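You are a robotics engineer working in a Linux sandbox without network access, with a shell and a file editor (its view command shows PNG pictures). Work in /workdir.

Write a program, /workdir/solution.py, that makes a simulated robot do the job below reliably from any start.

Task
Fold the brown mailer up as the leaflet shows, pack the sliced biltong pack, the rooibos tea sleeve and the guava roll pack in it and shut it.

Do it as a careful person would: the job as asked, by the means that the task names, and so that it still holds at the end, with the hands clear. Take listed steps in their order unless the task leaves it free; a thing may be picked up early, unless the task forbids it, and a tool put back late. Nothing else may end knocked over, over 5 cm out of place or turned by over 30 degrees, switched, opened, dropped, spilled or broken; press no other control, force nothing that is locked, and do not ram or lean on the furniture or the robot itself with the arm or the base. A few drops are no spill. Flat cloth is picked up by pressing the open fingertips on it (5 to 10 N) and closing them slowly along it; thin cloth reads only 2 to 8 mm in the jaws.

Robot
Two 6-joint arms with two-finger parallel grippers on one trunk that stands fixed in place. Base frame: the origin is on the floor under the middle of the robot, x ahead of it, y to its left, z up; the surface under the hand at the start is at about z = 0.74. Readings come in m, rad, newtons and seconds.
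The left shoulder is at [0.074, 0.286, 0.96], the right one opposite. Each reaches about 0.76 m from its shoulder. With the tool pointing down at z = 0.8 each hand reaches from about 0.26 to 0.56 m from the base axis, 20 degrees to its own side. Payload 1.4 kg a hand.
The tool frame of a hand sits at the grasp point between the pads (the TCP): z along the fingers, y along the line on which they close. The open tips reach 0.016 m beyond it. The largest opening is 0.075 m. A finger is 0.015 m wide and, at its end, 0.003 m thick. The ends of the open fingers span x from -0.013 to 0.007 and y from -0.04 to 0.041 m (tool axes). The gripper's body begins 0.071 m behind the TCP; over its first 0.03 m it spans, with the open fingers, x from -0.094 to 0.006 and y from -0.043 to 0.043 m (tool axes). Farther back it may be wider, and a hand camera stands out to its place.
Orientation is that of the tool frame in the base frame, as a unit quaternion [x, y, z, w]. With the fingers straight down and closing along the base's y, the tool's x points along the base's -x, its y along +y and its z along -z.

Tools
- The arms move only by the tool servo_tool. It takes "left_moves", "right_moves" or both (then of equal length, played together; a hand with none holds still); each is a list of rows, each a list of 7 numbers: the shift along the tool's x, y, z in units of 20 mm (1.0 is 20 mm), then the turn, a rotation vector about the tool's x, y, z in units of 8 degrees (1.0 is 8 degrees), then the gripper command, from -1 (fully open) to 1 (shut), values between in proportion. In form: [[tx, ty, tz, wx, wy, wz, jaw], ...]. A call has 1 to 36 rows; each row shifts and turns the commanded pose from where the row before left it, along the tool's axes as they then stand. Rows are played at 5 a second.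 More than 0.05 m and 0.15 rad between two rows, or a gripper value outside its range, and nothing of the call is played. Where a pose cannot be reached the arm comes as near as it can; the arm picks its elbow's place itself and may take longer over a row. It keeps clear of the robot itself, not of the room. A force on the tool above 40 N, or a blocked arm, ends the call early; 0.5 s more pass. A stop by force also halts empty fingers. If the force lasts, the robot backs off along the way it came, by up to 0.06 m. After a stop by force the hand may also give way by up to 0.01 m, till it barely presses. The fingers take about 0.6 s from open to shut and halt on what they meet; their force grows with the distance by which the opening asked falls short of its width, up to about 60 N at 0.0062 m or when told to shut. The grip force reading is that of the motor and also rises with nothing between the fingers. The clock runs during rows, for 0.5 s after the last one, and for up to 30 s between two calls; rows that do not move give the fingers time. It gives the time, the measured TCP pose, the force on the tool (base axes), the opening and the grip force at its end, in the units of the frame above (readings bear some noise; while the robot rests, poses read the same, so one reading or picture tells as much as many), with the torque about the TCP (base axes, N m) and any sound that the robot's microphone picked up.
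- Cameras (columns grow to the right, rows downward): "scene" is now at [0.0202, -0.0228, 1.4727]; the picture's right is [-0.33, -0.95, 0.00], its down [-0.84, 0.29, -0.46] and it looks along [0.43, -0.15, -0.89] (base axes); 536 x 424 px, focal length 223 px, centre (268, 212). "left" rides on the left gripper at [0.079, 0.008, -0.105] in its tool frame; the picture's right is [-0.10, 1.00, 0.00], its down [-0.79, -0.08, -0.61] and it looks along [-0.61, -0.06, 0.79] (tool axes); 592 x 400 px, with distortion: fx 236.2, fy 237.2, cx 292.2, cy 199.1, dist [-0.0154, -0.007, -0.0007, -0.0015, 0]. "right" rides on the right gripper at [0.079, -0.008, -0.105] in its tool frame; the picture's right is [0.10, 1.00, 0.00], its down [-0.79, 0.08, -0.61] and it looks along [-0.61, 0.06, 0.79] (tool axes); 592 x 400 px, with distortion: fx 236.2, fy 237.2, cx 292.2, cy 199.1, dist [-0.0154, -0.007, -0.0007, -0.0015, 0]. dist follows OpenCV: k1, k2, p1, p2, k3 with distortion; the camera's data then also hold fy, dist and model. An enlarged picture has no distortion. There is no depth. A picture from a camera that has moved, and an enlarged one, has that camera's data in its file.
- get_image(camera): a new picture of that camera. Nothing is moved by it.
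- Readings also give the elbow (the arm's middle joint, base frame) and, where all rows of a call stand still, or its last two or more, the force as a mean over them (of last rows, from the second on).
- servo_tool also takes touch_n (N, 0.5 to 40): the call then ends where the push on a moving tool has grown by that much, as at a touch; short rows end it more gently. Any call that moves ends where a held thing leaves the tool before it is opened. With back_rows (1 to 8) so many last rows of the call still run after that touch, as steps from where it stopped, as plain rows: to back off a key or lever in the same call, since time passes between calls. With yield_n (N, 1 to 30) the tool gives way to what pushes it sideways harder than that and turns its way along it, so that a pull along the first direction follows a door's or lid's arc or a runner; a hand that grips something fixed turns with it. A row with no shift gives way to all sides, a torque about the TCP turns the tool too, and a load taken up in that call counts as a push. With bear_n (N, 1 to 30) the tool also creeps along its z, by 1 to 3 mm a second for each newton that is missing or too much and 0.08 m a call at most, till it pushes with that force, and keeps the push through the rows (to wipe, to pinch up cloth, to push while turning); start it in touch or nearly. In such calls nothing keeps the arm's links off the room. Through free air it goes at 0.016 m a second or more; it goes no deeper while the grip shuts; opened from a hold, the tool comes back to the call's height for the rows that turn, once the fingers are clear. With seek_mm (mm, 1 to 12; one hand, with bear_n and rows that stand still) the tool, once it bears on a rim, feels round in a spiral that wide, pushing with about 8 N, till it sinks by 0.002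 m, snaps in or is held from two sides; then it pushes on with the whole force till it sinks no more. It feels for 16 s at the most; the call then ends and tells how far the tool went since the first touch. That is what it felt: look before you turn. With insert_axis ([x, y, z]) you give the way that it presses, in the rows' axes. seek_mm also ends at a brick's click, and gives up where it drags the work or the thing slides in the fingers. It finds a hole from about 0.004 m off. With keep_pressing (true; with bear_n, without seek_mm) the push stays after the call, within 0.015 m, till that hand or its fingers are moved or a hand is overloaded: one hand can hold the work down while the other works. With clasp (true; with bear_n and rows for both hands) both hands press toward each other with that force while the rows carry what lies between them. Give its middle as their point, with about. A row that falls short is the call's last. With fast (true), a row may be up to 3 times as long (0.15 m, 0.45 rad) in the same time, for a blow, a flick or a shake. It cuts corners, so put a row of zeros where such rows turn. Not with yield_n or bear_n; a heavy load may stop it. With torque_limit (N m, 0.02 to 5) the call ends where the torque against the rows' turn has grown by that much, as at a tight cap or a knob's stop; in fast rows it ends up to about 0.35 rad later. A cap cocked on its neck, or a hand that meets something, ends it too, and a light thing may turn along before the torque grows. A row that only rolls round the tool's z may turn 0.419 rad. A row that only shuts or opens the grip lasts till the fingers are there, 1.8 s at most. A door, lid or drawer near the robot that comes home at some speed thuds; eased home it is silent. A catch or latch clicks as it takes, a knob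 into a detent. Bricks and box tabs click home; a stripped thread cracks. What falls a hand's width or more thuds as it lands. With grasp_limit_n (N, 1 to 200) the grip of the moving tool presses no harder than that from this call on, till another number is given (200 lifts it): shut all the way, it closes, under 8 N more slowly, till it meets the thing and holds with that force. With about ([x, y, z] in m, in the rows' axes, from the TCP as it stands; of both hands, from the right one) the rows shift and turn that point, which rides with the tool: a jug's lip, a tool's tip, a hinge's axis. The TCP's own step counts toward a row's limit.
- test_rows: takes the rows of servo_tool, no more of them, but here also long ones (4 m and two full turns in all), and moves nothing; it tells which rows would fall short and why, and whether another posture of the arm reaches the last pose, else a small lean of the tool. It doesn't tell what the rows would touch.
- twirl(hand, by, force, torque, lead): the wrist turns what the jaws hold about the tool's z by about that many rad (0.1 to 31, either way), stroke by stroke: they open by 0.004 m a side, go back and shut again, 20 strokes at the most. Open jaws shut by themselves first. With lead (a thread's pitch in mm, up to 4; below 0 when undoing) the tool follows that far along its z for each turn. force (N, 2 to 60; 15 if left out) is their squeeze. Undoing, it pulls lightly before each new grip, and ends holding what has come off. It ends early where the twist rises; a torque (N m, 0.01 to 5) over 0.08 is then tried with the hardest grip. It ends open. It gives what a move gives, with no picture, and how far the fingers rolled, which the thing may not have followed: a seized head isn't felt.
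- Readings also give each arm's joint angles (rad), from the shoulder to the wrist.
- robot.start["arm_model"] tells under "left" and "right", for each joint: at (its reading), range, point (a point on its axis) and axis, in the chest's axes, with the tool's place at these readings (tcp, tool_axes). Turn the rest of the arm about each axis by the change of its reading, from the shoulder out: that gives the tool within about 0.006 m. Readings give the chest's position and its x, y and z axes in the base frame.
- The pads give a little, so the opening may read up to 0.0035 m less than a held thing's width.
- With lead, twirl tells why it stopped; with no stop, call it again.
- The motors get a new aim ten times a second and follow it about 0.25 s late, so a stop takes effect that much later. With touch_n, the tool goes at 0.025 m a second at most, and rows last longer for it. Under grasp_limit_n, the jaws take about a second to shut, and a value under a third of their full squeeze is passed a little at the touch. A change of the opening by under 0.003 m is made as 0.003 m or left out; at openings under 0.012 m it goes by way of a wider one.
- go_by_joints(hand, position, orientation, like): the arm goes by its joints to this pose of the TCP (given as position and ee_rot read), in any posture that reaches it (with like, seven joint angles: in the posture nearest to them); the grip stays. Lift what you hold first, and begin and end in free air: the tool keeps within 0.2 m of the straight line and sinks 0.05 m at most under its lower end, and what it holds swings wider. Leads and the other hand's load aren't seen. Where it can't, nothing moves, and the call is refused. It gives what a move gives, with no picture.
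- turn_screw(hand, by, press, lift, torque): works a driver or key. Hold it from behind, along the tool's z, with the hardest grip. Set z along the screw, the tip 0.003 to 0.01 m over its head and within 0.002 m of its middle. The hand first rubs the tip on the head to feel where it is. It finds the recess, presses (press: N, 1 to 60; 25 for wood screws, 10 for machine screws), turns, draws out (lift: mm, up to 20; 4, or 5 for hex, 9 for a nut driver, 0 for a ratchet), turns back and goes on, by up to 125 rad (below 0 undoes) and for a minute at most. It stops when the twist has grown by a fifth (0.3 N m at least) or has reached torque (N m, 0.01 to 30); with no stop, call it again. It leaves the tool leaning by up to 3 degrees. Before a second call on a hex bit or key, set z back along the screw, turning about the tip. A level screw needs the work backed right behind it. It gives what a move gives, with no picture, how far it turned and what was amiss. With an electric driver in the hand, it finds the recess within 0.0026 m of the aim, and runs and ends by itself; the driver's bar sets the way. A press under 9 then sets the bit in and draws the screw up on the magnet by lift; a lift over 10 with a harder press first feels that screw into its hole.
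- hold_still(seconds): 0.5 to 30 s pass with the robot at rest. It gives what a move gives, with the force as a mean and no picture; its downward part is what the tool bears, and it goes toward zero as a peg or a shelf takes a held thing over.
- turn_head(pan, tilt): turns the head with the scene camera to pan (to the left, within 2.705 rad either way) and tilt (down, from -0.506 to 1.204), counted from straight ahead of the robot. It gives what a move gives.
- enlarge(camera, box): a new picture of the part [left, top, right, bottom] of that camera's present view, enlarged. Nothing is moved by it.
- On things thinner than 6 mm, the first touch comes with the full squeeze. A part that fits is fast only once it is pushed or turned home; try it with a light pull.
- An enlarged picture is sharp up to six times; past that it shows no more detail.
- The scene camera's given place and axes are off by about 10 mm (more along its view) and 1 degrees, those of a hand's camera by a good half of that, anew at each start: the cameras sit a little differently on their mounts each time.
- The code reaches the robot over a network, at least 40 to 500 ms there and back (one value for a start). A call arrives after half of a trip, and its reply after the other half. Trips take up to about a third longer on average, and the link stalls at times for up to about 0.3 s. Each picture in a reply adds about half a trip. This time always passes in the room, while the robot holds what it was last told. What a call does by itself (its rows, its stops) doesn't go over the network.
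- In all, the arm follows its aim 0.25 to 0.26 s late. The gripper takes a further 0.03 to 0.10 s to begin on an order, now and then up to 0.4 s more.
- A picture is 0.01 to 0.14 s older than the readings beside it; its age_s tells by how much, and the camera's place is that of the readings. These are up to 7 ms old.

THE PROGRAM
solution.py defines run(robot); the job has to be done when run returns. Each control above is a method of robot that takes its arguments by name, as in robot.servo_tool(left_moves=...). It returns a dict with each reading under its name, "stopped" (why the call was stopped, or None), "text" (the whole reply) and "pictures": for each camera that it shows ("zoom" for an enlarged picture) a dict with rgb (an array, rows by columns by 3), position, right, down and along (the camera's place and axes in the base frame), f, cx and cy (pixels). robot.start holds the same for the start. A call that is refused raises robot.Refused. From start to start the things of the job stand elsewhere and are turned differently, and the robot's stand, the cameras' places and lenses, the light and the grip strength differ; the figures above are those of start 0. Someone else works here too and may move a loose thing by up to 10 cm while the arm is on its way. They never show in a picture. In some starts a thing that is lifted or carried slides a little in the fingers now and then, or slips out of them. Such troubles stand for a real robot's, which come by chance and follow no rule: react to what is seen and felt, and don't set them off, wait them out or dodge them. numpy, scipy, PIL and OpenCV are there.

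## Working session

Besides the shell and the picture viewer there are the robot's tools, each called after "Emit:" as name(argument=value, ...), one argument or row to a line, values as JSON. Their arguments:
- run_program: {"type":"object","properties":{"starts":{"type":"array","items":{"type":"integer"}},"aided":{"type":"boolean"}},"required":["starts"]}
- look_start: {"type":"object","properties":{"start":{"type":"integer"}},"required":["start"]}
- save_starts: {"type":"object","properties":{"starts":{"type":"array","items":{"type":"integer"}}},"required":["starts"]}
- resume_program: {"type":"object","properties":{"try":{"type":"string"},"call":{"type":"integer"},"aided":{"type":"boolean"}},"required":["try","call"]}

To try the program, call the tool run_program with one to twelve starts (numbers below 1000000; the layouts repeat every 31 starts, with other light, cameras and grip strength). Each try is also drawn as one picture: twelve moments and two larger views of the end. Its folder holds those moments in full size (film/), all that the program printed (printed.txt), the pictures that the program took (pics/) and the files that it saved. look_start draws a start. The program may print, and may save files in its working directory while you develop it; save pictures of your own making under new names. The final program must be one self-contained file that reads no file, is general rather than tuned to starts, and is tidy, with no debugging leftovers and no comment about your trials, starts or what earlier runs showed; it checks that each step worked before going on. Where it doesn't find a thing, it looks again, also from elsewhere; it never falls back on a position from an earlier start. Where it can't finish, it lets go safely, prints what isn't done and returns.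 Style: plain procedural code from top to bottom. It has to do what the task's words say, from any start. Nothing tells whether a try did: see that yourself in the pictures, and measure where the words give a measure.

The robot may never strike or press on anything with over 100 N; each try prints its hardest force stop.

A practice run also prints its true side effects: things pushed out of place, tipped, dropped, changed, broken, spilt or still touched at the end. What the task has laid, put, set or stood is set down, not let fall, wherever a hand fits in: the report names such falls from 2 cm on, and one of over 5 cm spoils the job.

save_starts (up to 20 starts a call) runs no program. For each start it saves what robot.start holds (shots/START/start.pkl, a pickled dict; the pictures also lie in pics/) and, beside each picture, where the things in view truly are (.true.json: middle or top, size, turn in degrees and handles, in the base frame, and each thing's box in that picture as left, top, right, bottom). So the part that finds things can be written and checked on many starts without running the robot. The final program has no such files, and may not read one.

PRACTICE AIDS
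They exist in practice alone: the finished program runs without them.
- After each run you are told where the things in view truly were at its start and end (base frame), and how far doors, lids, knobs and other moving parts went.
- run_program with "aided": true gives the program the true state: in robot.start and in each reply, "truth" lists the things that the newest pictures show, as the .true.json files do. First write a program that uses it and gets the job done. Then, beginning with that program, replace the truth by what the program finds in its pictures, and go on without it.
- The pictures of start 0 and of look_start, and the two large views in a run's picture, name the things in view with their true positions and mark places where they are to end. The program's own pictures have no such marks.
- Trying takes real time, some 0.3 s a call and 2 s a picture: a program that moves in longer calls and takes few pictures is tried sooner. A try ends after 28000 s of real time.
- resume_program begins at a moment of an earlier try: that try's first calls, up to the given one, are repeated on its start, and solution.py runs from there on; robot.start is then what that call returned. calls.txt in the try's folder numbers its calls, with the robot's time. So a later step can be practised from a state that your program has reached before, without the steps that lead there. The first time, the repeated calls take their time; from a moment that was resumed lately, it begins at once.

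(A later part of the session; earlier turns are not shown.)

```bash
cd /workdir; cat src/b_motion.py; cat src/c_vision.py; cat src/d_setup.py
```

```text
# ---------------------------------------------------------------- moving

STIFFNESS = vec(80, 80, 80, 13, 10, 10)
FRICTION = vec(0.15, 0.65, 0.45, 0.35, 0.35, 0.3)
NO_PUSH = np.zeros(6)


def call(name, **arguments):
    reply = getattr(job['robot'], name)(**arguments)
    if 'left_position' in reply:
        job['reply'] = reply
    return reply


def read_pose(hand):
    reply = job['reply']
    return pose(room_point(reply[hand + '_position']), Rotation.from_quat(reply[hand + '_ee_rot']).as_matrix())


def read_joints(hand):
    return inverse(hand, read_pose(hand))[0]


def read_width(hand):
    return job['reply'][hand + '_width'] * 1000


def hand_pose(hand):
    return true_pose(hand, read_joints(hand))


def take_over(hand):
    """Go on from where the arm now is."""
    q = read_joints(hand)
    width = job[hand]['width'] if hand in job else read_width(hand)
    job[hand] = {'sent': read_pose(hand), 'q': q, 'aim': q, 'drag': np.zeros(6), 'width': width, 'push': NO_PUSH}


def stretches(hand, way, by_joints):
    """The stretches of a way, each as (start, end) with a pose or joint angles, an opening and a push."""
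    arm = job[hand]
    places = [(arm['q'] if by_joints else true_pose(hand, arm['q']), arm['width'], arm['push'])]
    for frame, width, push in way:
        places.append((joints_for(hand, frame)[0] if by_joints else frame, width, push))
    return list(zip(places, places[1:]))


def between(hand, start, end, part):
    """Joint readings, opening and push part way along a stretch."""
    if start[0].ndim == 1:
        q = start[0] + (end[0] - start[0]) * part
    else:
        q = joints_for(hand, nudged(start[0], change_of(start[0], end[0]) * part))[0]
    q = np.clip(q, JOINT_LOW + 1, JOINT_HIGH - 1)
    return q, start[1] + (end[1] - start[1]) * part, start[2] + (end[2] - start[2]) * part


def rows_needed(hand, start, end, speed):
    frames = [forward(hand, between(hand, start, end, part)[0]) for part in (0, 0.25, 0.5, 0.75, 1)]
    changes = np.array([change_of(a, b) for a, b in zip(frames, frames[1:])])
    length = max(np.linalg.norm(changes[:, :3], axis=1).sum() + 2 * np.linalg.norm(end[2] - start[2]),
                 2.5 * np.linalg.norm(changes[:, 3:], axis=1).sum())
    return max(1, int(np.ceil(length * 5 / speed)))


def next_state(hand, arm, q, width, push):
    """The pose to send so that the soft, sticky joints come to q and push with that force (N) and moment (N m)."""
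    aim = q.copy()
    if push.any():
        slopes = jacobian(hand, q)
        aim += np.degrees((np.degrees(slopes[:3].T @ push[:3] / 1000) + slopes[3:].T @ push[3:]) / STIFFNESS)
    drag = np.clip(arm['drag'] + (aim - arm['aim']) / 0.1, -1, 1)
    sent = forward(hand, np.clip(aim + FRICTION * drag, JOINT_LOW, JOINT_HIGH))
    return {'sent': sent, 'q': q, 'aim': aim, 'drag': drag, 'width': width, 'push': push}


def move(ways, speed=100, by_joints=False, **options):
    """Take each hand through its list of (pose, opening, push), all hands in step, at about speed mm/s."""
    count = max(map(len, ways.values()))
    parts = {hand: stretches(hand, way + way[-1:] * (count - len(way)), by_joints) for hand, way in ways.items()}
    states = [{hand: job[hand] for hand in ways}]
    for i in range(count):
        n = max(rows_needed(hand, *parts[hand][i], speed) for hand in ways)
        for k in range(n):
            last = states[-1]
            state = {hand: next_state(hand, last[hand], *between(hand, *parts[hand][i], (k + 1) / n)) for hand in ways}
            changes = {hand: change_of(last[hand]['sent'], state[hand]['sent']) for hand in ways}
            size = max(max(np.linalg.norm(c[:3]) / 48, np.linalg.norm(c[3:]) / 8.3) for c in changes.values())
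            pieces = max(1, int(np.ceil(size / (3 if speed > 110 else 1))))
            states += [{hand: {**state[hand], 'sent': nudged(last[hand]['sent'], changes[hand] * (j + 1) / pieces)}
                        for hand in ways} for j in range(pieces)]
    if speed > 110:
        options['fast'] = True
    job['clicks'] = 0
    return all(play(states[first:first + 37], options) for first in range(0, len(states) - 1, 36))


def play(states, options):
    """Send the rows that lead through these states of the arms; tells whether all of them were played."""
    rows = {hand + '_moves': [] for hand in states[0]}
    for old, new in zip(states, states[1:]):
        for hand in new:
            change, back = change_of(old[hand]['sent'], new[hand]['sent']), old[hand]['sent'][:3, :3].T
            jaw = np.clip(1 - 2 * new[hand]['width'] / 75, -1, 1)
            rows[hand + '_moves'].append(np.r_[back @ change[:3] / 20, back @ change[3:] / 8, jaw].tolist())
    reply = call('servo_tool', **rows, **options)
    job['clicks'] += reply['text'].count('click')
    job.update(states[-1])
    if reply['stopped']:
        for hand in HANDS:
            take_over(hand)
        return False
    shortfalls = re.findall(r'(left|right) hand out of reach\D*(\d+).*?short by ([\d.]+) m', reply['text'])
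    for hand, row, short in shortfalls:
        old, new = states[int(row) - 1], states[int(row)]
        change = change_of(old[hand]['sent'], new[hand]['sent'])
        part = max(0, 1 - 1000 * float(short) / max(np.linalg.norm(change[:3]), 1))
        job.update({other: new[other] for other in new if other not in [entry[0] for entry in shortfalls]})
        job[hand] = {**new[hand], 'sent': nudged(old[hand]['sent'], change * part)}
    return not shortfalls


def aim(point, lean, camera, width=0.0, finger=0, push=(0, 0, 0), frame=np.eye(4)):
    """A waypoint that puts the fingertips at a point of some frame.

    The fingers lean from straight down by the vector lean (degrees, toward x and y), and the camera's side
    of the hand faces the bearing camera.  With finger 1 or -1, the point is for that finger's pad.
    """
    axes = turn(lean[1], -lean[0], 0) @ turn(0, 0, camera + 180) @ FLIP
    tool = pose(point, axes) @ pose((0, -finger * width / 2, -16))
    return frame @ tool, float(width), np.r_[frame[:3, :3] @ vec(*push), 0, 0, 0]


# ---------------------------------------------------------------- seeing

def camera_axes(picture):
    u, _, v = np.linalg.svd(np.c_[picture['right'], picture['down'], picture['along']])
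    return u @ v


def mount(hand):
    """The pose that a hand's camera is said to have in the tool's frame."""
    s = -SIDE[hand]
    axes = camera_axes({'right': (-0.099 * s, 0.995, 0.0), 'down': (-0.785, -0.078 * s, -0.614),
                        'along': (-0.611, -0.061 * s, 0.789)})
    return pose((79, 8 * s, -105), axes)


def camera_pose(view, mean):
    if view['source'] == 'scene':
        return nudged(view['given'], mean[PART['scene']])
    hand = view['source']
    return true_pose(hand, view['q'], mean) @ nudged(mount(hand), mean[PART[hand]][9:15])


def make_view(source, picture):
    """A picture without distortion, with its colour maps and what is needed to place its camera."""
    rgb = np.ascontiguousarray(picture['rgb'])
    lens = np.array([[picture['f'], 0, picture['cx'] - 0.5],
                     [0, picture.get('fy', picture['f']), picture['cy'] - 0.5], [0, 0, 1]])
    if 'dist' in picture:
        rgb = cv2.undistort(rgb, lens, np.array(picture['dist'], float))
    smooth = cv2.GaussianBlur(rgb.astype(np.float32), (0, 0), 0.8)
    log = np.log(smooth + 6)
    view = {'source': source, 'rgb': rgb, 'lens': lens, 'light': smooth.mean(2),
            'warm': log[..., 0] - log[..., 2], 'green': 2 * log[..., 1] - log[..., 0] - log[..., 2],
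            'red over blue': smooth[..., 0] - smooth[..., 2],
            'given': pose(room_point(picture['position']), camera_axes(picture))}
    if source != 'scene':
        view['q'] = read_joints(source)
    view['edges'] = card_edges(view)
    return view


def photo(source):
    return make_view(source, call('get_image', camera=source)['pictures'][source])


def project(view, camera, points):
    local = (points - camera[:3, 3]) @ camera[:3, :3] @ view['lens'].T
    return local[..., :2] / np.maximum(local[..., 2:], 1), local[..., 2]


def sample(image, pixels):
    pixels = pixels.astype(np.float32)
    return cv2.remap(image, pixels[:, :1], pixels[:, 1:], cv2.INTER_LINEAR, borderMode=cv2.BORDER_REPLICATE)[:, 0]


def card_edges(view):
    """Pixels where brown card borders on the blue table, and the outward normal at each."""
    warm, green, light = view['warm'], view['green'], view['light']
    du, dv = (cv2.Sobel(view['red over blue'], cv2.CV_32F, *order) / 8 for order in ((1, 0), (0, 1)))
    slope = np.hypot(du, dv)
    v, u = (index[:32000] + 3 for index in np.nonzero(((slope > 3) & (warm > -0.25))[3:-3, 3:-3]))
    if not len(u):
        return np.zeros((0, 2)), np.zeros((0, 2))
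    pixels = np.c_[u, v].astype(float)
    normals = -np.c_[du[v, u], dv[v, u]] / slope[v, u][:, None]
    before, here, after = sample(slope, pixels - normals), slope[v, u], sample(slope, pixels + normals)
    keep = (here >= before) & (here > after)
    pixels += normals * np.clip((before - after) / (2 * np.minimum(before - 2 * here + after, -1e-3)),
                                -0.5, 0.5)[:, None]
    for distance in (2.5, 4.5):
        inside = pixels - distance * normals
        keep &= (sample(warm, inside) > 0.12) & (sample(green, inside) > -0.04) & (sample(light, inside) > 30)
    keep &= np.min([sample(warm, pixels + distance * normals) for distance in (2, 3.5, 5, 7)], 0) < -0.12
    return pixels[keep], normals[keep]


def rim_of(outlines, step=2.5):
    """Points along closed outlines, and the direction at each."""
    points, directions = [], []
    for outline in outlines:
        for a, b in zip(outline, outline[1:] + outline[:1]):
            a, b = vec(*a, 0), vec(*b, 0)
            n = int(round(np.linalg.norm(b - a) / step))
            points += [a + (b - a) * (k + 0.5) / n for k in range(n)]
            directions += [unit(b - a) for _ in range(n)]
    return np.array(points), np.array(directions)


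RIMS = {name: rim_of([panel[3]] + (SLOTS if name == 'floor' else [])) for name, panel in PANELS.items()}


def paint(mask, view, camera, corners, value):
    """Fill the picture of a flat shape, cut off where it passes behind the camera."""
    depths = (corners - camera[:3, 3]) @ camera[:3, 2] - 10
    kept = []
    for a, b, near, far in zip(corners, np.roll(corners, -1, 0), depths, np.roll(depths, -1)):
        if near > 0:
            kept.append(a)
        if near * far < 0:
            kept.append(a + (b - a) * near / (near - far))
    if len(kept) > 2:
        pixels = project(view, camera, np.array(kept))[0]
        cv2.fillPoly(mask, [np.round(pixels * 16).astype(np.int32)], value, shift=4)


def silhouette(view, camera, box):
    """Points of the box's outline in a view: their panels, places, pixels and outward normals."""
    mask = np.zeros(view['light'].shape, np.uint8)
    panels, points, ahead = [], [], []
    for index, (name, frame) in enumerate(panel_frames(box).items()):
        face = THICK / 2 * np.sign((camera[:3, 3] - frame[:3, 3]) @ frame[:3, 2])
        for outline, value in [(PANELS[name][3], 1)] + [(slot, 0) for slot in SLOTS if name == 'floor']:
            paint(mask, view, camera, apply(frame, [(x, y, face) for x, y in outline]), value)
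        rim, directions = RIMS[name]
        panels.append(np.full(len(rim), index))
        points.append(apply(frame, rim + (0, 0, face)))
        ahead.append(apply(frame, rim + directions + (0, 0, face)))
    panels, points = np.concatenate(panels), np.vstack(points)
    pixels, depths = project(view, camera, points)
    along = project(view, camera, np.vstack(ahead))[0] - pixels
    normals = np.c_[along[:, 1], -along[:, 0]] / (np.linalg.norm(along, axis=1)[:, None] + 1e-9)
    one, other = (sample(mask.astype(np.float32), pixels + s * 1.8 * normals) for s in (1, -1))
    normals[one > other] *= -1
    keep = (abs(one - other) > 0.5) & (depths > 20) & (pixels > -40).all(1) & (pixels < vec(*mask.shape[::-1]) + 40).all(1)
    return panels[keep], points[keep], pixels[keep], normals[keep]


def carried_by():
    """Which creases each panel turns with."""
    table = np.zeros((len(PANELS), len(CREASES)))
    for row, name in enumerate(PANELS):
        while name != 'floor':
            table[row, CREASES.index(name)] = 1
            name = PANELS[name][0]
    return table


CARRIED_BY = carried_by()


def pixel_slopes(view, camera, box, panels, points, normals):
    """How far outline points move along their normals for a unit change of the camera and of the box."""
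    here = project(view, camera, points)[0]
    pull = np.array([((project(view, camera, points + 0.01 * e)[0] - here) * normals).sum(1) * 100
                     for e in np.eye(3)]).T
    frames = panel_frames(box)
    columns = [-pull, -np.radians(np.cross(points - camera[:3, 3], pull)), pull[:, :2],
               np.radians(np.cross(points - frames['floor'][:3, 3], pull))[:, 2]]
    for index, name in enumerate(CREASES):
        _, point, axis, _ = PANELS[name]
        lever = np.cross(points - apply(frames[name], (*point, 0)), pull)
        columns.append(np.radians(lever @ frames[name][:3, :3] @ vec(*axis, 0)) * CARRIED_BY[panels, index])
    return np.column_stack(columns)


def changed(camera, box, change):
    return nudged(camera, change[:6]), {key: box[key] + value for key, value in zip(BOX_KEYS, change[6:])}


def match_outline(view, camera, box, spread, change, scale):
    """Refine a change of camera and box till the box's outline lies on the picture's edges."""
    edges, edge_normals = view['edges']
    prior = np.linalg.inv(spread)
    weight, hits = prior, 0
    for scale in np.maximum(scale * 0.72 ** np.arange(int(np.log(scale) / 0.33) + 4), 1):
        state = changed(camera, box, change)
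        panels, points, pixels, normals = silhouette(view, *state)
        if min(len(pixels), len(edges)) < 10:
            break
        distances, nearest = cKDTree(np.c_[pixels, normals * (2 * scale + 4)]).query(
            np.c_[edges, edge_normals * (2 * scale + 4)])
        close = distances < 3 * scale + 4
        nearest = nearest[close]
        misses = ((pixels[nearest] - edges[close]) * normals[nearest]).sum(1)
        slopes = pixel_slopes(view, *state, panels[nearest], points[nearest], normals[nearest])
        trust = 1 / (1 + (misses / scale) ** 2) ** 2 / (3 * scale) ** 2
        weight = slopes.T @ (slopes * trust[:, None]) + prior
        change = change - np.linalg.solve(weight, slopes.T @ (trust * misses) + prior @ change)
        hits = int((abs(misses) < 1.5).sum())
    return change, np.linalg.inv(weight), hits


def best_guess(view, camera, box, spread):
    """Of many likely changes of camera and box, the one whose outline lies nearest to the picture's edges."""
    edges, edge_normals = view['edges']
    panels, points, pixels, normals = (part[::2] for part in silhouette(view, camera, box))
    if min(len(pixels), len(edges)) < 10:
        return np.zeros(len(spread)), 1
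    height, width = view['light'].shape
    nearness = np.empty((8, height + 2, width + 2), np.float32)
    for k in range(8):
        free = np.ones((height, width), np.uint8)
        u, v = np.round(edges[edge_normals @ vec(cos(45 * k), sin(45 * k)) > 0.8]).astype(int).T
        free[v, u] = 0
        nearness[k] = np.pad(np.exp(-cv2.distanceTransform(free, cv2.DIST_L2, 3) ** 2 / 72), 1)
    sectors = np.round(np.degrees(np.arctan2(normals[:, 1], normals[:, 0])) / 45).astype(int) % 8
    draws = np.random.default_rng(0).normal(size=(4000, len(spread))) * np.linspace(0, 1.5, 4000)[:, None] ** 0.3
    tries = draws @ np.linalg.cholesky(spread).T
    du, dv = (tries @ pixel_slopes(view, camera, box, panels, points, np.tile(e, (len(points), 1))).T
              for e in np.eye(2))
    u = np.clip(np.round(pixels[:, 0] + du), -1, width).astype(int) + 1
    v = np.clip(np.round(pixels[:, 1] + dv), -1, height).astype(int) + 1
    scores = nearness[sectors, v, u].sum(1)
    return tries[scores.argmax()], float(np.clip(np.median(np.hypot(du, dv)), 3, 12))


def observe(view, least=0.4):
    """Update the belief from a view of the box; tells whether the box's outline was found in it."""
    mean, spread = job['mean'], job['spread']
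    camera, box = camera_pose(view, mean), the_box()
    link = np.zeros((25, len(mean)))
    link[6:, PART['box']] = np.eye(19)
    for i in range(len(mean))[PART[view['source']]]:
        link[:6, i] = change_of(camera, camera_pose(view, mean + 0.01 * np.eye(len(mean))[i])) * 100
    jitter = 0.1 if view['source'] == 'scene' else 1.0
    doubt = link @ spread @ link.T + np.diag(np.r_[jitter * vec(0.8, 0.8, 0.8, 0.25, 0.25, 0.25), [0.01] * 19] ** 2)
    guess, scale = best_guess(view, camera, box, doubt)
    change, after, hits = max((match_outline(view, camera, box, doubt, start, scale) for start in (0 * guess, guess)),
                              key=lambda result: result[2] - result[0] @ np.linalg.solve(doubt, result[0]))
    view['fit'] = changed(camera, box, change) + (hits, change, np.sqrt(np.diag(doubt)))
    if hits < max(40, least * len(view['edges'][0])):
        return False
    gain = spread @ link.T @ np.linalg.inv(doubt)
    job['mean'] = mean + gain @ change
    job['spread'] = spread - gain @ (doubt - after) @ gain.T
    return True


# ---------------------------------------------------------------- getting ready

def own_side(hand, x, y, z, lean_x=0, lean_in=0, camera=180, width=0):
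    """A waypoint in the room, given as for the left hand and mirrored for the right one."""
    s = -SIDE[hand]
    return aim((x, s * y, z), (lean_x, -s * lean_in), s * camera, width)


def wake_up():
    """Send both arms to a known pose beside the work and turn the head to the table."""
    for hand in HANDS:
        frame = own_side(hand, 330, 330, 190)[0]
        call('go_by_joints', hand=hand, position=((frame[:3, 3] + (0, 0, TABLE_HEIGHT)) / 1000).tolist(),
             orientation=Rotation.from_matrix(frame[:3, :3]).as_quat().tolist(),
             like=job['reply'][hand + '_joint angles'])
        take_over(hand)
        q = inverse(hand, frame)[0]
        job[hand].update(sent=frame, q=q, aim=q)
    call('turn_head', pan=0.0, tilt=1.1)


def calibrate():
    """Look at the flat blank from many postures to learn where the hands truly are."""
    views = []
    for posture in ((330, 140, 120, 0, 0, 180), (400, 120, 90, 0, 25, 90), (450, 130, 100, 25, 15, 130),
                    (330, 100, 70, 0, 45, 180), (430, 150, 90, -10, 10, 60), (390, 110, 60, 35, 15, 170)):
        move({hand: [own_side(hand, *posture)] for hand in HANDS}, 250, by_joints=True)
        for hand in HANDS:
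            views.append(photo(hand))
            observe(views[-1])
    return views
```

```bash
cd /workdir; cat src/e_fold.py; cat src/g_lid.py; cat dev/harness.py
```

```text
# ---------------------------------------------------------------- poses at the box

def shaped(angles):
    """The panels' frames in the box's frame, with some creases at other angles than they now are."""
    return panel_frames({**the_box(), 'x': 0, 'y': 0, 'yaw': 0, **angles})


def at_box(point, lean=(0, 0), width=0.0, finger=0, push=(0, 0, 0), camera=270):
    """A waypoint in the box's frame.  With the usual camera bearing, finger is -1 on the right and 1 on the left."""
    return aim(point, lean, camera, width, finger, push, box_frame(the_box()))


def outward(hand):
    return 90 - 90 * SIDE[hand]


def inward(hand):
    return 90 + 90 * SIDE[hand]


def eased(waypoint, back=0.0, up=0.0, width=None):
    """A waypoint without its push, drawn back along the fingers and raised."""
    frame = pose((0, 0, up)) @ waypoint[0] @ pose((0, 0, -back))
    return frame, waypoint[1] if width is None else float(width), NO_PUSH


def here(hand):
    return true_pose(hand, job[hand]['q']), job[hand]['width'], NO_PUSH


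def reaching(y):
    """How far a hand leans forward to reach so far back on the blank."""
    return np.interp(the_box()['x'] + y, (405, 495, 560), (0, 14, 32))


def holding(hand, x, y, push):
    """Shut fingers pressing the card down."""
    return at_box((x, y, THICK), (-22 * SIDE[hand], np.interp(the_box()['x'] + y, (440, 500, 560), (2, 8, 22))), push=push)


def go_to(targets, height=60):
    """Take hands up from where they are and across to points above their targets."""
    def above(waypoint):
        return eased(waypoint, up=max(0, height - apply(waypoint[0], (0, 0, 16))[2]))
    move({hand: [here(hand), above(here(hand)), above(target)] for hand, target in targets.items()}, 250, by_joints=True)


def grip(hand, ready, squeeze=200, depth=55, height=100):
    """Come along the fingers to a pose and shut them hard."""
    go_to({hand: eased(ready, depth)}, height)
    move({hand: [eased(ready, depth), ready, eased(ready, width=0)]}, 100, grasp_limit_n=squeeze)
    T('pinched', [hand])


def let_go(hand, width=36, depth=55):
    move({hand: [eased(here(hand), width=width)] * 2 + [eased(here(hand), depth, width=width)]}, 100)


# ---------------------------------------------------------------- starting the creases

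def pad_on_edge(hand, crease, panel, point, angle, gap, push):
    """The pad of the open hand's outer finger at the end of a panel; the push is along the panel, off it and down."""
    s = SIDE[hand]
    frame = shaped({crease: angle})[panel]
    tip = apply(frame, (s * (point[0] + gap), point[1], -THICK / 2))
    force = -s * push[0] * frame[:3, 0] + push[1] * frame[:3, 2] - vec(0, 0, push[2])
    return at_box(tip, (-9 * s, reaching(point[1])), 45, -s, force)


def lift_edge(hand, crease, panel, point, resists, press, top):
    """Raise a flat panel by the friction of a pad pressed against its end, far enough to leave a gap under it."""
    s, other = SIDE[hand], OTHER[hand]

    def pad(angle, gap, *push):
        return pad_on_edge(hand, crease, panel, point, angle, gap, push or (0, 0, 0))
    held = holding(other, -45 * s, point[1], (s * press / 2, 0, -12))
    go_to({other: held, hand: pad(0, 8)}, 90)
    move({other: [eased(held, up=8), eased(held, up=2), held],
          hand: [eased(pad(0, 9), up=12), eased(pad(0, 9), up=5), pad(0, 9, 0, 0, 6)]}, 100)
    T('down', HANDS)
    felt_top(hand, 0, -s); felt_top(other, THICK)
    move({hand: [pad(0, -2, press, 0, 3), pad(0, -2, press, 0, 0)]}, 40)
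    T('pressed', [hand])
    move({hand: [pad(angle, -2, press, resists * min(1, angle / 10), 0) for angle in np.linspace(0, top, 7)[1:]]}, 40)
    T('lifted', [hand])
    move({hand: [pad(top, 0), pad(0.8 * top, 18)]}, 80)


def felt_top(hand, height, finger=0):
    """Update the belief from a fingertip that rests on something of known height."""
    def tip(mean):
        return apply(true_pose(hand, read_joints(hand), mean), (0, finger * read_width(hand) / 2, 16))[2]
    mean, spread = job['mean'], job['spread']
    slopes = np.array([(tip(mean + 0.01 * e) - tip(mean)) * 100 for e in np.eye(len(mean))])
    print('   felt', hand, round(tip(mean) - height, 1), 'sd', round(np.sqrt(slopes @ spread @ slopes), 1))
    spread = spread + np.diag(np.isin(np.arange(len(mean)), PART[hand].start + 8) * 2.0 ** 2)
    gain = spread @ slopes / (slopes @ spread @ slopes + 1)
    job['mean'] = mean + gain * (height - tip(mean))
    job['spread'] = spread - np.outer(gain, slopes @ spread)


def behind_edge(hand, panel, point, angles, gap=0.0, force=0.0):
    """Shut fingertips under the end of a raised panel or, once that is steep, against its outer face."""
    s = SIDE[hand]
    frame = shaped(angles)[panel]
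    slope = 90 + np.degrees(np.arctan2(-frame[0, 0], s * frame[2, 0]))
    steep = max(slope, 55)
    tip = (apply(frame, (s * point[0], point[1], -THICK / 2))
           - np.interp(slope, (15, 90), (9, 15)) * vec(s * cos(steep), 0, sin(steep))
           + (3 + gap) * vec(s * sin(steep), 0, -cos(steep)))
    tip[2] = max(tip[2], 2.5)
    lean = np.interp(slope, (20, 90, 170), (32, 20, 10))
    forward_lean = max(reaching(point[1]), np.interp(slope, (20, 60), (0, 22)) if the_box()['back'] > 45 else 0)
    return at_box(tip, (-s * lean, forward_lean), push=force * (frame[:3, 2] - vec(s * max(0, cos(slope)), 0, 0)))


def crease_back_ear(hand):
    """Lay a back ear over onto its wall, so that it stands up when let go."""
    ear = hand + ' back ear'
    lift_edge(hand, ear, ear, (157, 90), 1.5, 4.6, 54)
    T('let go'); use_truth()
    start = the_box()[ear]

    def behind(angle, gap=0.0, force=0.0):
        return behind_edge(hand, ear, (157, 90), {ear: angle}, gap, force)
    ready = behind(start, 12)
    move({hand: [eased(ready, 15), eased(ready, 5)]}, 100)
    move({hand: [ready] + [behind(angle, 0, min(2, (angle - start) / 10)) for angle in np.linspace(start, 178, 10)]
          + [behind(178, 0, 3)]}, 70)
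    move({hand: [behind(angle) for angle in (165, 135, 105)] + [eased(behind(85, 10), up=25)]}, 150)
    expect({ear: 90}, 8)
    T(ear); use_truth()


def start_side(hand):
    lift_edge(hand, hand + ' top', hand + ' inner', (253.6, 0), 1.9, 5.5, 56)
    T('side'); use_truth()


# ---------------------------------------------------------------- the front wall

def on_back_ear(hand, angle, slant, width=0.0, moment=0.0, down=0.0):
    """A firm grip on a back ear with the wall at some angle; the fingers lean by that angle less the slant."""
    lean = angle - slant
    spot = apply(shaped({'back': angle})['back'], (SIDE[hand] * 100, 61.5 + 38, 29))
    frame, width, push = at_box(spot + 12 * vec(0, sin(lean), -cos(lean)), (0, lean), width, push=(0, 0, -down))
    push[3:] = box_frame(the_box())[:3, 0] * (moment + down * (spot[1] - 61.5) / 1000)
    return frame, width, push


def turn_back_wall(hand, slant, end, down=(0, 0)):
    start = the_box()['back']
    move({hand: [on_back_ear(hand, start + (end - start) * part, slant, 0, min(0.3, part), np.interp(part, (0, 1), down))
                 for part in np.linspace(0, 1, 6)[1:]]}, 60)
    expect({'back': end}, 2); T('turned', HANDS); SH(-70)


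def behind_front(angle, gap=0.0, force=0.0):
    """The right hand's shut fingertips under the front wall's edge or, once that is steep, against its outer face."""
    frame = shaped({'front': angle})['front']
    steep = max(angle, 58)
    tip = (apply(frame, (25, -133, -THICK / 2)) - np.interp(angle, (15, 90), (11, 15)) * vec(0, -cos(steep), sin(steep))
           + (3 + gap) * vec(0, -sin(steep), -cos(steep)))
    return at_box(tip, (-22, np.interp(angle, (30, 90, 170), (30, 10, 0))), camera=outward('right'),
                  push=force * (frame[:3, 2] + vec(0, max(0, cos(angle)), 0)))


def crease_front_wall():
    """Press the front wall down over the floor and keep it there a while, so that it stands up when let go."""
    held = at_box((0, 25, THICK), (-20, 25), push=(0, 0, -14))
    go_to({'right': held}, 100)
    move({'right': [eased(held, up=15), eased(held, up=2), held]}, 100)
    grip('left', on_back_ear('left', 0, -8, 36))
    turn_back_wall('left', -8, 46)
    move({'left': [on_back_ear('left', 20, -8)] * 2, 'right': [held, eased(held, 60)]}, 80); T('back', HANDS)
    expect({'x': FX, 'y': FY, 'yaw': -90, 'back': 20}, 3)
    move({'left': [on_back_ear('left', 20, -8)]}, 80); T('carried', ['left']); SH(-20)
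    let_go('left'); T('rest'); SH(-20)
    def under(y, force=0.0):
        return at_box((25, y, 5), (-22, np.interp(y, (-140, -113), (22, 32))), camera=outward('right'), push=(0, force, 0))
    held = holding('left', -25, -15, (0, -2, -14))
    go_to({'right': under(-140), 'left': held}, 90)
    move({'right': [eased(under(-140), up=15), under(-140), under(-113)]}, 100); T('under', ['right']); SH(-20)
    move({'left': [eased(holding('left', -25, -10, (0, 0, 0)), up=32), eased(held, up=2), held],
          'right': [under(-113), under(-113, 2), under(-113, 3)]}, 60); T('held', HANDS); SH(-20)
    move({'right': [behind_front(angle, 0, 4) for angle in np.linspace(35, 85, 5)] + [behind_front(60), behind_front(35, 5)]}, 70); T('stage 1', HANDS); SH(-20)
    use_truth()
    held = holding('left', -25, 42, (0, -2, -14))
    move({'left': [eased(here('left'), up=10), eased(held, up=10), held]}, 100)
    move({'right': [behind_front(angle, 0, min(4.3, (angle - 40) / 10)) for angle in np.linspace(40, 150, 9)]
          + [behind_front(152, 0, 8), at_box((25, -13, 31), (-22, 0), push=(0, 4, -20), camera=outward('right'))]}, 60); T('stage 2', HANDS); SH(-20)
    for _ in range(HOLD):
        call('hold_still', seconds=30); T('hold')
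    move({'right': [behind_front(angle) for angle in (150, 130, 105)] + [eased(behind_front(80, 10), up=25)]}, 120); T('front'); SH(-20)
    use_truth()
FX, FY, HOLD = 455, 30, 2


def on_front_wall(hand, angle, width=0.0, down=0.0):
    """A firm grip on the front wall."""
    s = SIDE[hand]
    return at_box((s * 45, -61.5 - 34 * cos(angle), 34 * sin(angle)), (-32 * s, 90 - angle), width,
                  push=(0, 0, -down), camera=outward(hand))


def round_front_ear(hand, angle, gap=0.0, force=0.0):
    """The open hand's far finger on the outer face of a front ear."""
    s, ear = SIDE[hand], hand + ' front ear'
    frame = shaped({ear: angle})[ear]
    tip = apply(frame, (s * 142, -85, -THICK / 2 - gap - np.interp(angle, (0, 90, 170), (8, 4, 0))))
    return at_box(tip, (-32 * s, 0), 70, s, force * frame[:3, 2], inward(hand))


def take_front_wall(hand):
    grip(hand, on_front_wall(hand, the_box()['front'], 36), depth=60)
    move({hand: [on_front_wall(hand, 91, down=12)]}, 60)
    expect({'front': 90}, 2)


def crease_front_ear(hand):
    """While the other hand holds the front wall, swing its ear round and pinch the two together."""
    s, ear = SIDE[hand], hand + ' front ear'
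    start = the_box()[ear]
    ready = round_front_ear(hand, start, 18)
    go_to({hand: ready}, 100)
    move({hand: [eased(ready, up=70), ready]}, 100)
    move({hand: [round_front_ear(hand, angle, 0, 1.7) for angle in np.linspace(start, 165, 10)]}, 70); T('swept', HANDS); SH(-90, 50)
    move({hand: [round_front_ear(hand, angle, 4) for angle in (145, 125, 100, 75)]
          + [eased(round_front_ear(hand, 70, 8), up=70)]}, 120)
    expect({ear: 90}, 8); T(ear); use_truth()


def fold_front_ears():
    take_front_wall('right')
    move({'left': [eased(here('left'), 90)]}, 150)
    crease_front_ear('left')
    take_front_wall('left')
    let_go('right', depth=70); use_truth()
    crease_front_ear('right')
    expect({'x': NX, 'y': NY, 'yaw': -90}, 3)
    move({'right': [own_side('right', 380, 230, 130)]}, 250, by_joints=True)
    move({'left': [on_front_wall('left', 91), on_front_wall('left', 91), on_front_wall('left', 91, down=8)]}, 100); T('carried'); use_truth()
NX, NY = 350, 0


# ---------------------------------------------------------------- the back wall and the sides

def raise_back_wall():
    """Turn the back wall upright hand over hand by its ears; the left hand is left holding it and the box."""
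    start = the_box()['back']
    grip('right', on_back_ear('right', start, start, 36))
    turn_back_wall('right', start, 49, (0, 6)); use_truth()
    let_go('left', depth=70); T('left off'); use_truth()
    grip('left', on_back_ear('left', the_box()['back'], 53, 36))
    let_go('right')
    turn_back_wall('left', 53, 90, (6, 3))
    carry_back()
def carry_back():
    expect({'x': 395, 'y': 0, 'yaw': -90}, 3)
    move({'right': [own_side('right', 330, 230, 130)]}, 250, by_joints=True)
    move({'left': [on_back_ear('left', 90, 53, 0, 0.2), on_back_ear('left', 90, 53, 0, 0.2), on_back_ear('left', 90, 53, 0, 0.3, 12)]}, 80)


def on_side(hand, outer, bend, width=0.0, force=0.0):
    """The leading finger on the outer face of a side's inner wall, with the side raised and its end bent over."""
    s = SIDE[hand]
    frame = shaped({hand + ' outer': outer, hand + ' top': bend * 0.65, hand + ' inner': bend * 0.35})[hand + ' inner']
    tip = apply(frame, (s * 230, -4, -THICK / 2 - np.interp(outer + bend, (70, 100, 180), (7, 4, 0))))
    lean = np.interp(outer + bend, (70, 130, 180, 240), (28, 18, 10, 0))
    return at_box(tip, (-s * lean, 22), width, s, force * frame[:3, 2])


def astride(hand, height, width, down=0):
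    """One finger on either face of a rolled side; low down, the palm bears on the side's top."""
    return at_box((SIDE[hand] * 99.7, 2, height), (0, 29), width, push=(0, 0, -down))


def roll(hand):
    s = SIDE[hand]
    outer, top, inner = (f'{hand} {name}' for name in ('outer', 'top', 'inner'))
    start = the_box()

    def behind(angle, gap=0.0, force=0.0):
        return behind_edge(hand, inner, (253.6 - 3 * force, 0), {outer: angle, top: start[top] + 14 * force,
                                                                 inner: start[inner] + 8 * force}, gap, force)
    ready = behind(start[outer], 12)
    go_to({hand: eased(ready, 15)}, 100)
    move({hand: [eased(ready, 15), eased(ready, 5)]}, 100)
    way = [ready, behind(start[outer]), behind(start[outer] + 1, 0, 0.6)]
    way += [behind(start[outer] + angle, 0, 1.2) for angle in (6, 14, 22)]
    way += [on_side(hand, angle, 42, width, 1.2) for angle, width in ((36, 16), (50, 36), (64, 56), (78, 70))]
    move({hand: way}, 70); T('raised', [hand])
    way = [on_side(hand, 90, 42, 70, 1.8)]
    way += [on_side(hand, 90, bend, width, 2.8) for bend, width in
            ((52, 70), (70, 70), (90, 68), (110, 66), (130, 52), (145, 42), (158, 38))]
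    move({hand: way + [at_box((s * 93, 2, 13), (0, 29), 38)]}, 70); T('rolled', HANDS)
    move({hand: [astride(hand, 13, 0)] * 7}, 60, grasp_limit_n=50); T('squeezed', [hand])
    for attempt in range(3):
        move({hand: [astride(hand, 13, 14)] * 4}, 60); T('eased', [hand])
        move({hand: [astride(hand, 13, 0)] * 7}, 60, grasp_limit_n=14); T('light', [hand]); print(job['reply'][hand + '_gripper_force'])
        move({hand: [astride(hand, 6, 0, 8), astride(hand, 6, 0, 20), astride(hand, 6, 0, 20)]}, 30); T('slid', [hand])
        if job['clicks']:
            break
    move({hand: [astride(hand, 8, 0, 8)]}, 60)
    expect({outer: 90, top: 83, inner: 97}, 1)


def fold_sides():
    roll('right')
    let_go('left'); T('left off', HANDS); checkpoint(); use_truth()
    roll('left'); checkpoint()
    move({hand: [astride(hand, 12, 0), astride(hand, 12, 24), astride(hand, 12, 24)] for hand in HANDS}, 60)

    def on_top(hand, height, width=0, down=0):
        return at_box((SIDE[hand] * 97.5, -12, height), (0, 20), width, push=(0, 0, -down))
    move({hand: [on_top(hand, 95, 24), on_top(hand, 92), on_top(hand, 92), on_top(hand, 78), on_top(hand, 76, 0, 17)]
          for hand in HANDS}, 80, grasp_limit_n=200); T('tops', HANDS)
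    move({hand: [on_top(hand, 78), on_top(hand, 110)] for hand in HANDS}, 100); T('free', HANDS)


# ---------------------------------------------------------------- the lid

def on_flap(hand, lid, flap, width=0.0, down=0.0):
    """A firm grip on the end of the tuck flap, the hand lying in the flap's plane."""
    s = SIDE[hand]
    frame = shaped({'lid': lid, 'flap': flap})['flap']
    tool = aim((s * 38, 294, 0), (0, 0), 0, frame=np.eye(4))[0]
    axes = frame[:3, :3] @ turn(-90, 0, 0) @ turn(0, 42 * s, 0) @ turn(0, 0, outward(hand) + 180) @ FLIP
    tool = pose(apply(frame, (s * 30, 295, 0)), axes) @ pose((0, 0, -16))
    return box_frame(the_box()) @ tool, float(width), vec(0, 0, -down, 0, 0, 0)


def round_wing(hand, angle, gap=0.0, force=0.0):
    """Shut fingertips on the outer face of a lid's wing."""
    s, wing = SIDE[hand], hand + ' wing'
    frame = shaped({wing: angle})[wing]
    tip = apply(frame, (s * 140, 207, -THICK / 2 - gap - np.interp(angle, (0, 90, 170), (8, 7, 3))))
    return at_box(tip, (-32 * s, np.interp(angle, (0, 90), (5, 26))), push=force * frame[:3, 2], camera=outward(hand))


def take_flap(hand):
    box = the_box()
    grip(hand, on_flap(hand, box['lid'], box['flap'], 40), depth=50, height=280)
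    move({hand: [on_flap(hand, 0, 0, down=8)]}, 60)
    expect({'lid': 0, 'flap': 0}, 2)


def crease_wing(hand):
    """While the other hand holds the lid, swing a wing round onto it, so that it stands square when let go."""
    wing = hand + ' wing'
    start = the_box()[wing]
    ready = round_wing(hand, start, 16)
    go_to({hand: eased(ready, 70)}, 200)
    move({hand: [eased(ready, 70), ready]}, 100); SH(-60, 30, (0, 40, 170), 520)
    move({hand: [round_wing(hand, angle, 0, 2.8) for angle in np.linspace(start, 170, 11)]}, 70); T('swept', HANDS); SH(-90, 30, (0, 40, 170), 520)
    move({hand: [round_wing(hand, angle, 4) for angle in (145, 125, 100, 75)] + [eased(round_wing(hand, 70, 8), 70)]}, 120)
    expect({wing: 90}, 8); T(wing); use_truth()


def fold_wings():
    take_flap('right'); T('flap held', HANDS)
    crease_wing('left')
    take_flap('left'); T('flap held', HANDS); SH(-90, 30, (0, 40, 170), 520)
    let_go('right', 40, 60)
    crease_wing('right')


# ======== development harness
import builtins, pickle, os, sys
np.set_printoptions(precision=1, suppress=True, linewidth=220)
_log = open('log.txt', 'w')
def print(*a, **k): builtins.print(*a, file=_log, flush=True, **k)
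_call, _observe, _move, _make_view = call, observe, move, make_view
TRACK = []
TN = {'front wall': 'front', 'back wall': 'back', 'lid': 'lid', 'tuck flap': 'flap'}
for _h in HANDS: TN.update({f'{_h} {a}': f'{_h} {b}' for a, b in (('outer wall', 'outer'), ('wall top', 'top'), ('inner wall', 'inner'), ('front ear',) * 2, ('back ear',) * 2, ('lid wing', 'wing'))})
def true_box(things=None):
    T = {t['name']: t for t in (things or job.get('truth', []))}; box = job.setdefault('tbox', {k: 0. for k in BOX_KEYS}); m = T.get('brown mailer')
    for n, k in TN.items():
        if 'brown mailer ' + n in T: box[k] = T['brown mailer ' + n]['now']
    if m:
        box.update(x=m['centre'][0] * 1000, y=m['centre'][1] * 1000, yaw=m['yaw']); job['ttilt'] = (m['tilt'], round(m['centre'][2] * 1000 - 741))
        A = [(0, 0)]; B = [m['centre'][:2]]
        for n, k in TN.items():
            t = T.get('brown mailer ' + n)
            if t and 'pivot' in t and PANELS[k][0] == 'floor': A.append(PANELS[k][1]); B.append(t['pivot'][:2])
        if len(A) > 3:
            A = np.array(A) @ [1, 1j]; B = np.array(B) @ [1000, 1000j]; e = ((B - B.mean()) * (A - A.mean()).conj()).sum(); box['yaw'] = np.degrees(np.angle(e))
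    return dict(box)
def call(name, **k):
    r = _call(name, **k); job['n'] = job.get('n', 0) + 1
    if 'truth' in r: job['truth'] = r['truth']; true_box()
    if name == 'servo_tool':
        extra = [l for l in r['text'].split('\n') if l and not l.startswith(('left_', 'right_', 'clock', 'chest', 'head', 'stops so', 'stopped in')) and 'joints allow' not in l]
        if r['stopped'] or extra: print(f'  ![{job["n"]}]', r['stopped'], extra)
    return r
def move(ways, *a, **k):
    for h, w in ways.items():
        m = min(joints_for(h, p[0])[1] for p in w)
        if m < 1.5: print(f'  IK [{job.get("n",0)+1}]', h, round(m, 1), min((joints_for(h, p[0]) for p in w), key=lambda t: t[1])[0])
    ok = _move(ways, *a, **k)
    for h in ways: TRACK.append((job['n'], h, job[h]['q'], job[h]['aim'], job[h]['drag'], job[h]['sent'], job[h]['push'], read_joints(h), job['reply'][h + '_contact_force'], job['reply'][h + '_moment']))
    return ok
def overlay(view, camera, box, scale=1):
    im = cv2.resize(view['rgb'], None, fx=scale, fy=scale, interpolation=cv2.INTER_CUBIC)
    for u, v in view['edges'][0]: cv2.circle(im, (int((u + .5) * scale), int((v + .5) * scale)), 0, (0, 255, 0), -1)
    for u, v in silhouette(view, camera, box)[2]: cv2.circle(im, (int((u + .5) * scale), int((v + .5) * scale)), 0 if scale < 1.5 else 1, (255, 0, 0), -1)
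    return im
def observe(view, *a, **k):
    pickle.dump({'view': {n: view[n] for n in ('source', 'rgb', 'lens', 'given', 'q') if n in view}, 'mean': job['mean'], 'spread': job['spread'], 'tbox': dict(job.get('tbox', {}))}, open(f'obs{job["n"]:03d}.pkl', 'wb'))
    ok = _observe(view, *a, **k); c, b, hits, ch, sd = view['fit']
    print(f'  obs[{job["n"]}] {view["source"][0]} {"ok" if ok else "BAD"} {hits}/{len(view["edges"][0])} cam{ch[:6]} box{ch[6:9]}', ' '.join(f'{short(n)}={b[n]:.0f}' for n, s in zip(CREASES, sd[9:]) if s > 1.5))
    cv2.imwrite(f'obs{job["n"]:03d}.jpg', overlay(view, c, b)[..., ::-1])
    return ok
def short(n): return n if ' ' not in n else n[0].upper() + ''.join(w[0] for w in n.split()[1:])
def T(tag='', hands=()):
    b = true_box(); o = f'[{job.get("n")}] {tag} ({b["x"]:.0f},{b["y"]:.0f},{b["yaw"]:.1f})' + (f' tilt{job["ttilt"]}' if job.get('ttilt', (0, 0))[0] else '') + ' ' + ' '.join(f'{short(n)}={b[n]:.0f}' for n in CREASES if abs(b[n]) >= 1.5)
    F = np.linalg.inv(box_frame(b if b['x'] else the_box()))
    for h in hands:
        o += f' | {h[0]} tip{apply(F @ hand_pose(h), (0, 0, 16))} e{F[:3, :3] @ (hand_pose(h) - true_pose(h, job[h]["q"]))[:3, 3]} F{F[:3, :3] @ vec(*job["reply"][h + "_contact_force"])} w{read_width(h):.1f}'
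    print(o); return b
def use_truth(place=True, creases=True):
    b = true_box()
    if place: expect({k: b[k] for k in ('x', 'y')}, 0.4); expect({'yaw': b['yaw']}, 0.2)
    if creases: expect({k: b[k] for k in CREASES}, 0.2)
def checkpoint(tag=''):
    pickle.dump({k: v for k, v in job.items() if k not in ('robot', 'reply')}, open(f'state{job["n"]:03d}.pkl', 'wb')); print(f'== checkpoint {job["n"]} {tag} t={job["reply"]["clock"]:.0f}')
def begin(robot):
    job.clear(); job.update(robot=robot, reply=robot.start, n=0)
    if 'STATE' in globals():
        import base64; job.update(pickle.loads(base64.b64decode(STATE)))
        if 'left_position' not in robot.start: job['reply'] = robot.hold_still(seconds=0.5); job['n'] += 1
        return True
    job['truth'] = robot.start.get('truth', []); first_belief()
    for h in HANDS: take_over(h)
    return False
def zoom(point=None, half=70):
    b = the_box(); c = job['scene']; p = vec(b['x'], b['y'], 40) if point is None else apply(box_frame(b), point)
    (u, v), _ = project(c, c['given'], p); hh = half * 424 / 536; u = np.clip(u, half, 536 - half); v = np.clip(v, hh, 424 - hh)
    return call('enlarge', camera='scene', box=[int(u - half), int(v - hh), int(u + half), int(v + hh)])['pictures']['zoom']
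def SH(*a, **k): pass
def stepwise():
    """play every multi-waypoint move one waypoint at a time, with a report"""
    global move
    whole = move
    def move(ways, *a, **k):
        n = max(map(len, ways.values())); ok = True
        if n < 4 or k.get('grasp_limit_n'): return whole(ways, *a, **k)
        for i in range(n):
            ok = whole({h: [w[min(i, len(w) - 1)]] for h, w in ways.items()}, *a, **k); T(f'.{i}', list(ways))
            if not ok: break
        return ok
```

View /workdir/pics/leaf.png

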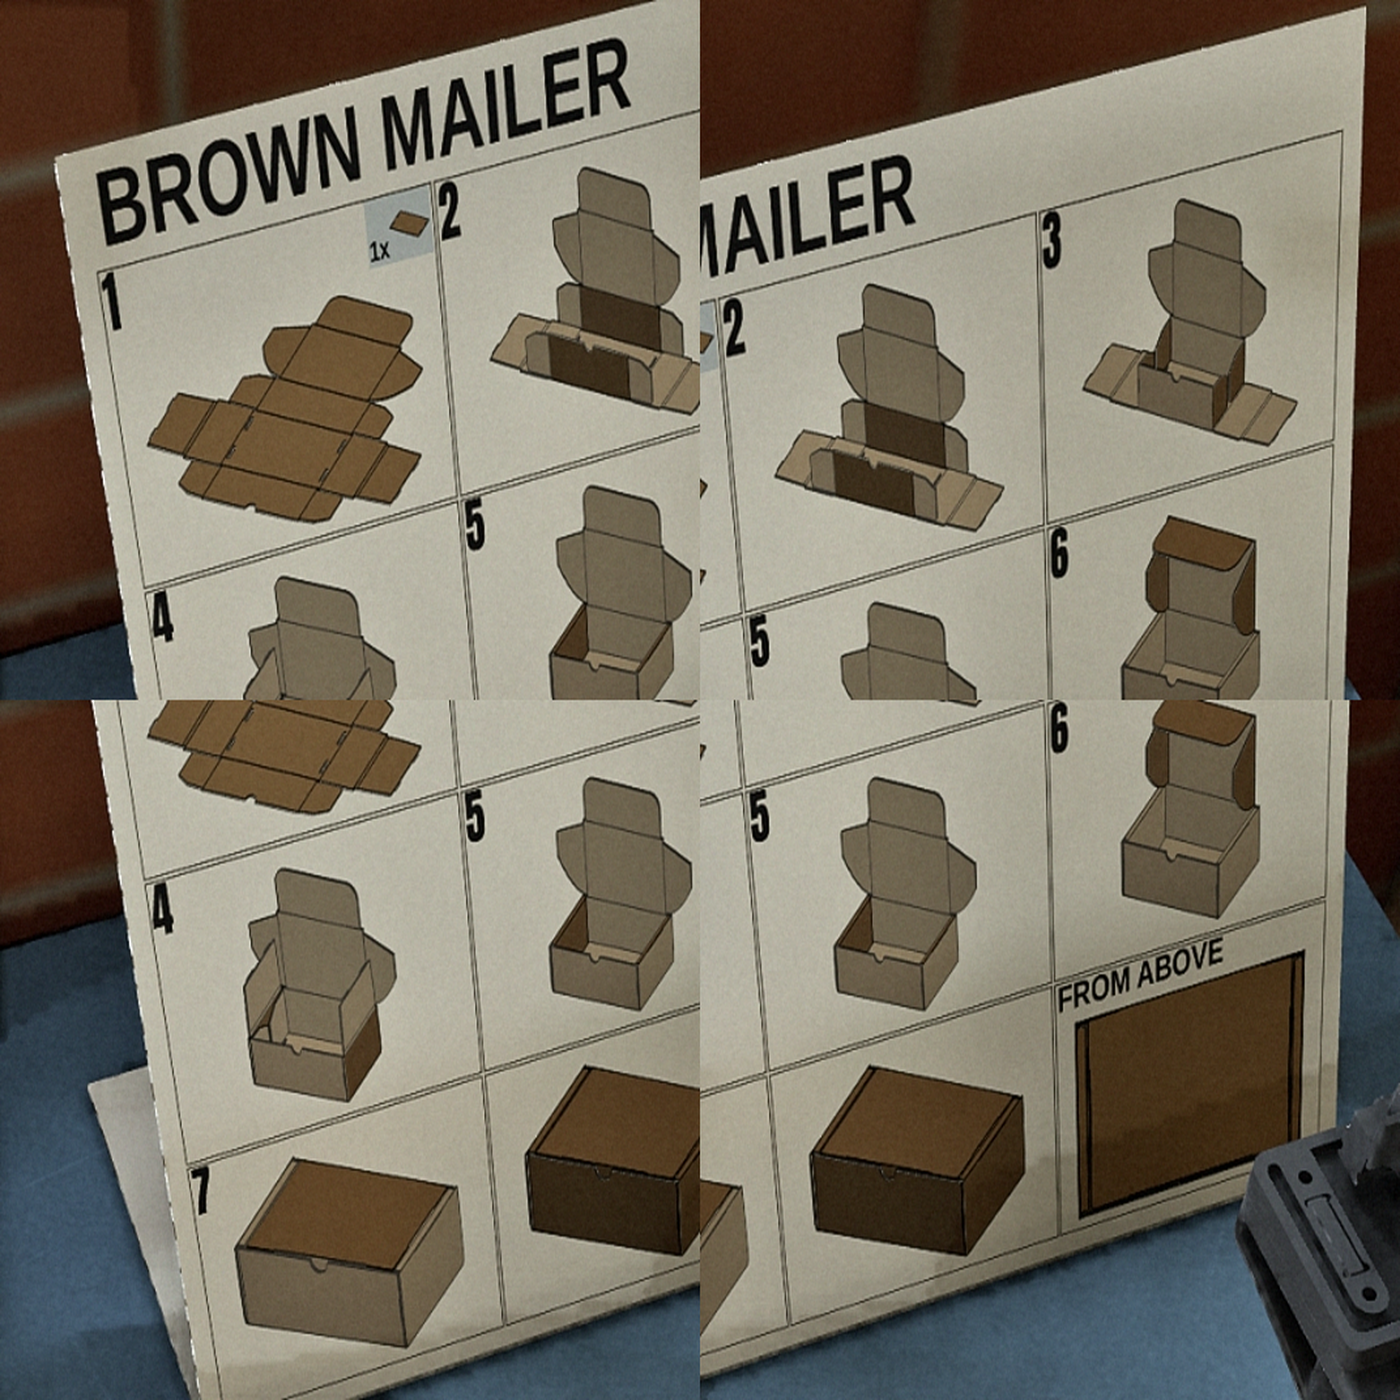

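```bash
cd /workdir; ls runs/056_start29/film runs/056_start29/pics | tail -30; tail -12 runs/056_start29/log.txt; cat dev/env2.py
```

```text
runs/056_start29/film:
00_242s.png
01_242s.png
02_256s.png
03_256s.png
04_270s.png
05_270s.png
06_285s.png
07_285s.png
08_300s.png
09_300s.png
10_310s.png
11_310s.png

runs/056_start29/pics:
158_zoom.json
158_zoom.png
  ![114] None ['heard: click, click']
[114] slid (398,0,-91.9) front=90 back=89 Lo=90 Lt=81 Li=100 Lfe=90 Lbe=90 Ro=90 Rt=81 Ri=100 Rfe=90 Rbe=90 | l tip[-101.5   -0.9   13. ] e[-0.7 -4.   7. ] F[-0.8 -3.4 26.3] w9.1
== checkpoint 115  t=295
[117] tops (398,0,-92.0) front=90 back=89 Lo=90 Lt=94 Li=86 Lfe=90 Lbe=90 Ro=90 Rt=94 Ri=86 Rfe=90 Rbe=90 | l tip[-96.8 -19.4  74.5] e[ 1.8 -7.9 -1.4] F[-1.1 -2.  20.6] w0.0 | r tip[ 96.2 -16.6  73.9] e[-0.1 -3.5 -2.1] F[ 2.3 -1.2 19.7] w0.0
[118] free (398,-1,-92.0) front=90 back=89 Lo=90 Lt=94 Li=86 Lfe=90 Lbe=90 Ro=90 Rt=93 Ri=86 Rfe=90 Rbe=90 | l tip[-98.6 -11.7 113.2] e[ 0.9 -0.8  3.1] F[-0.6 -0.8 -2. ] w0.0 | r tip[ 95.1 -14.6 110.8] e[-0.2 -1.6  0.8] F[-0.5 -0.5 -2.2] w0.0
[119] away (398,-1,-92.0) front=90 back=89 Lo=90 Lt=94 Li=86 Lfe=90 Lbe=90 Ro=90 Rt=93 Ri=86 Rfe=90 Rbe=90
== checkpoint 120  t=304
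[299.8 257.  119.4]
  ![122] None ["left hand out of reach, approached as far as the arm can: row 5 (row 5: the arm would meet the robot's body; short by 0.019 m and 0.0 rad)"]
[220.1 257.4 115.6] 306.5
[234.3 256.6 115.7] 307.4
[393.9 259.9 120.6] 309.8
import os,glob,json
_d=os.getcwd(); os.chdir('/tmp')
for _f in sorted(glob.glob('/workdir/src/[a-y]_*.py'))+['/workdir/dev/harness.py']: exec(compile(open(_f).read(),_f,'exec'))
os.chdir(_d); print=builtins.print
from PIL import Image
def load_view(d):
    v=d['view']; K=v['lens']; r=job.get('reply')
    pic={'rgb':v['rgb'],'f':K[0,0],'fy':K[1,1],'cx':K[0,2]+.5,'cy':K[1,2]+.5,'position':(0,0,0),'right':(1,0,0),'down':(0,1,0),'along':(0,0,1)}
    w=make_view('scene',pic); w.update(v); return w
```

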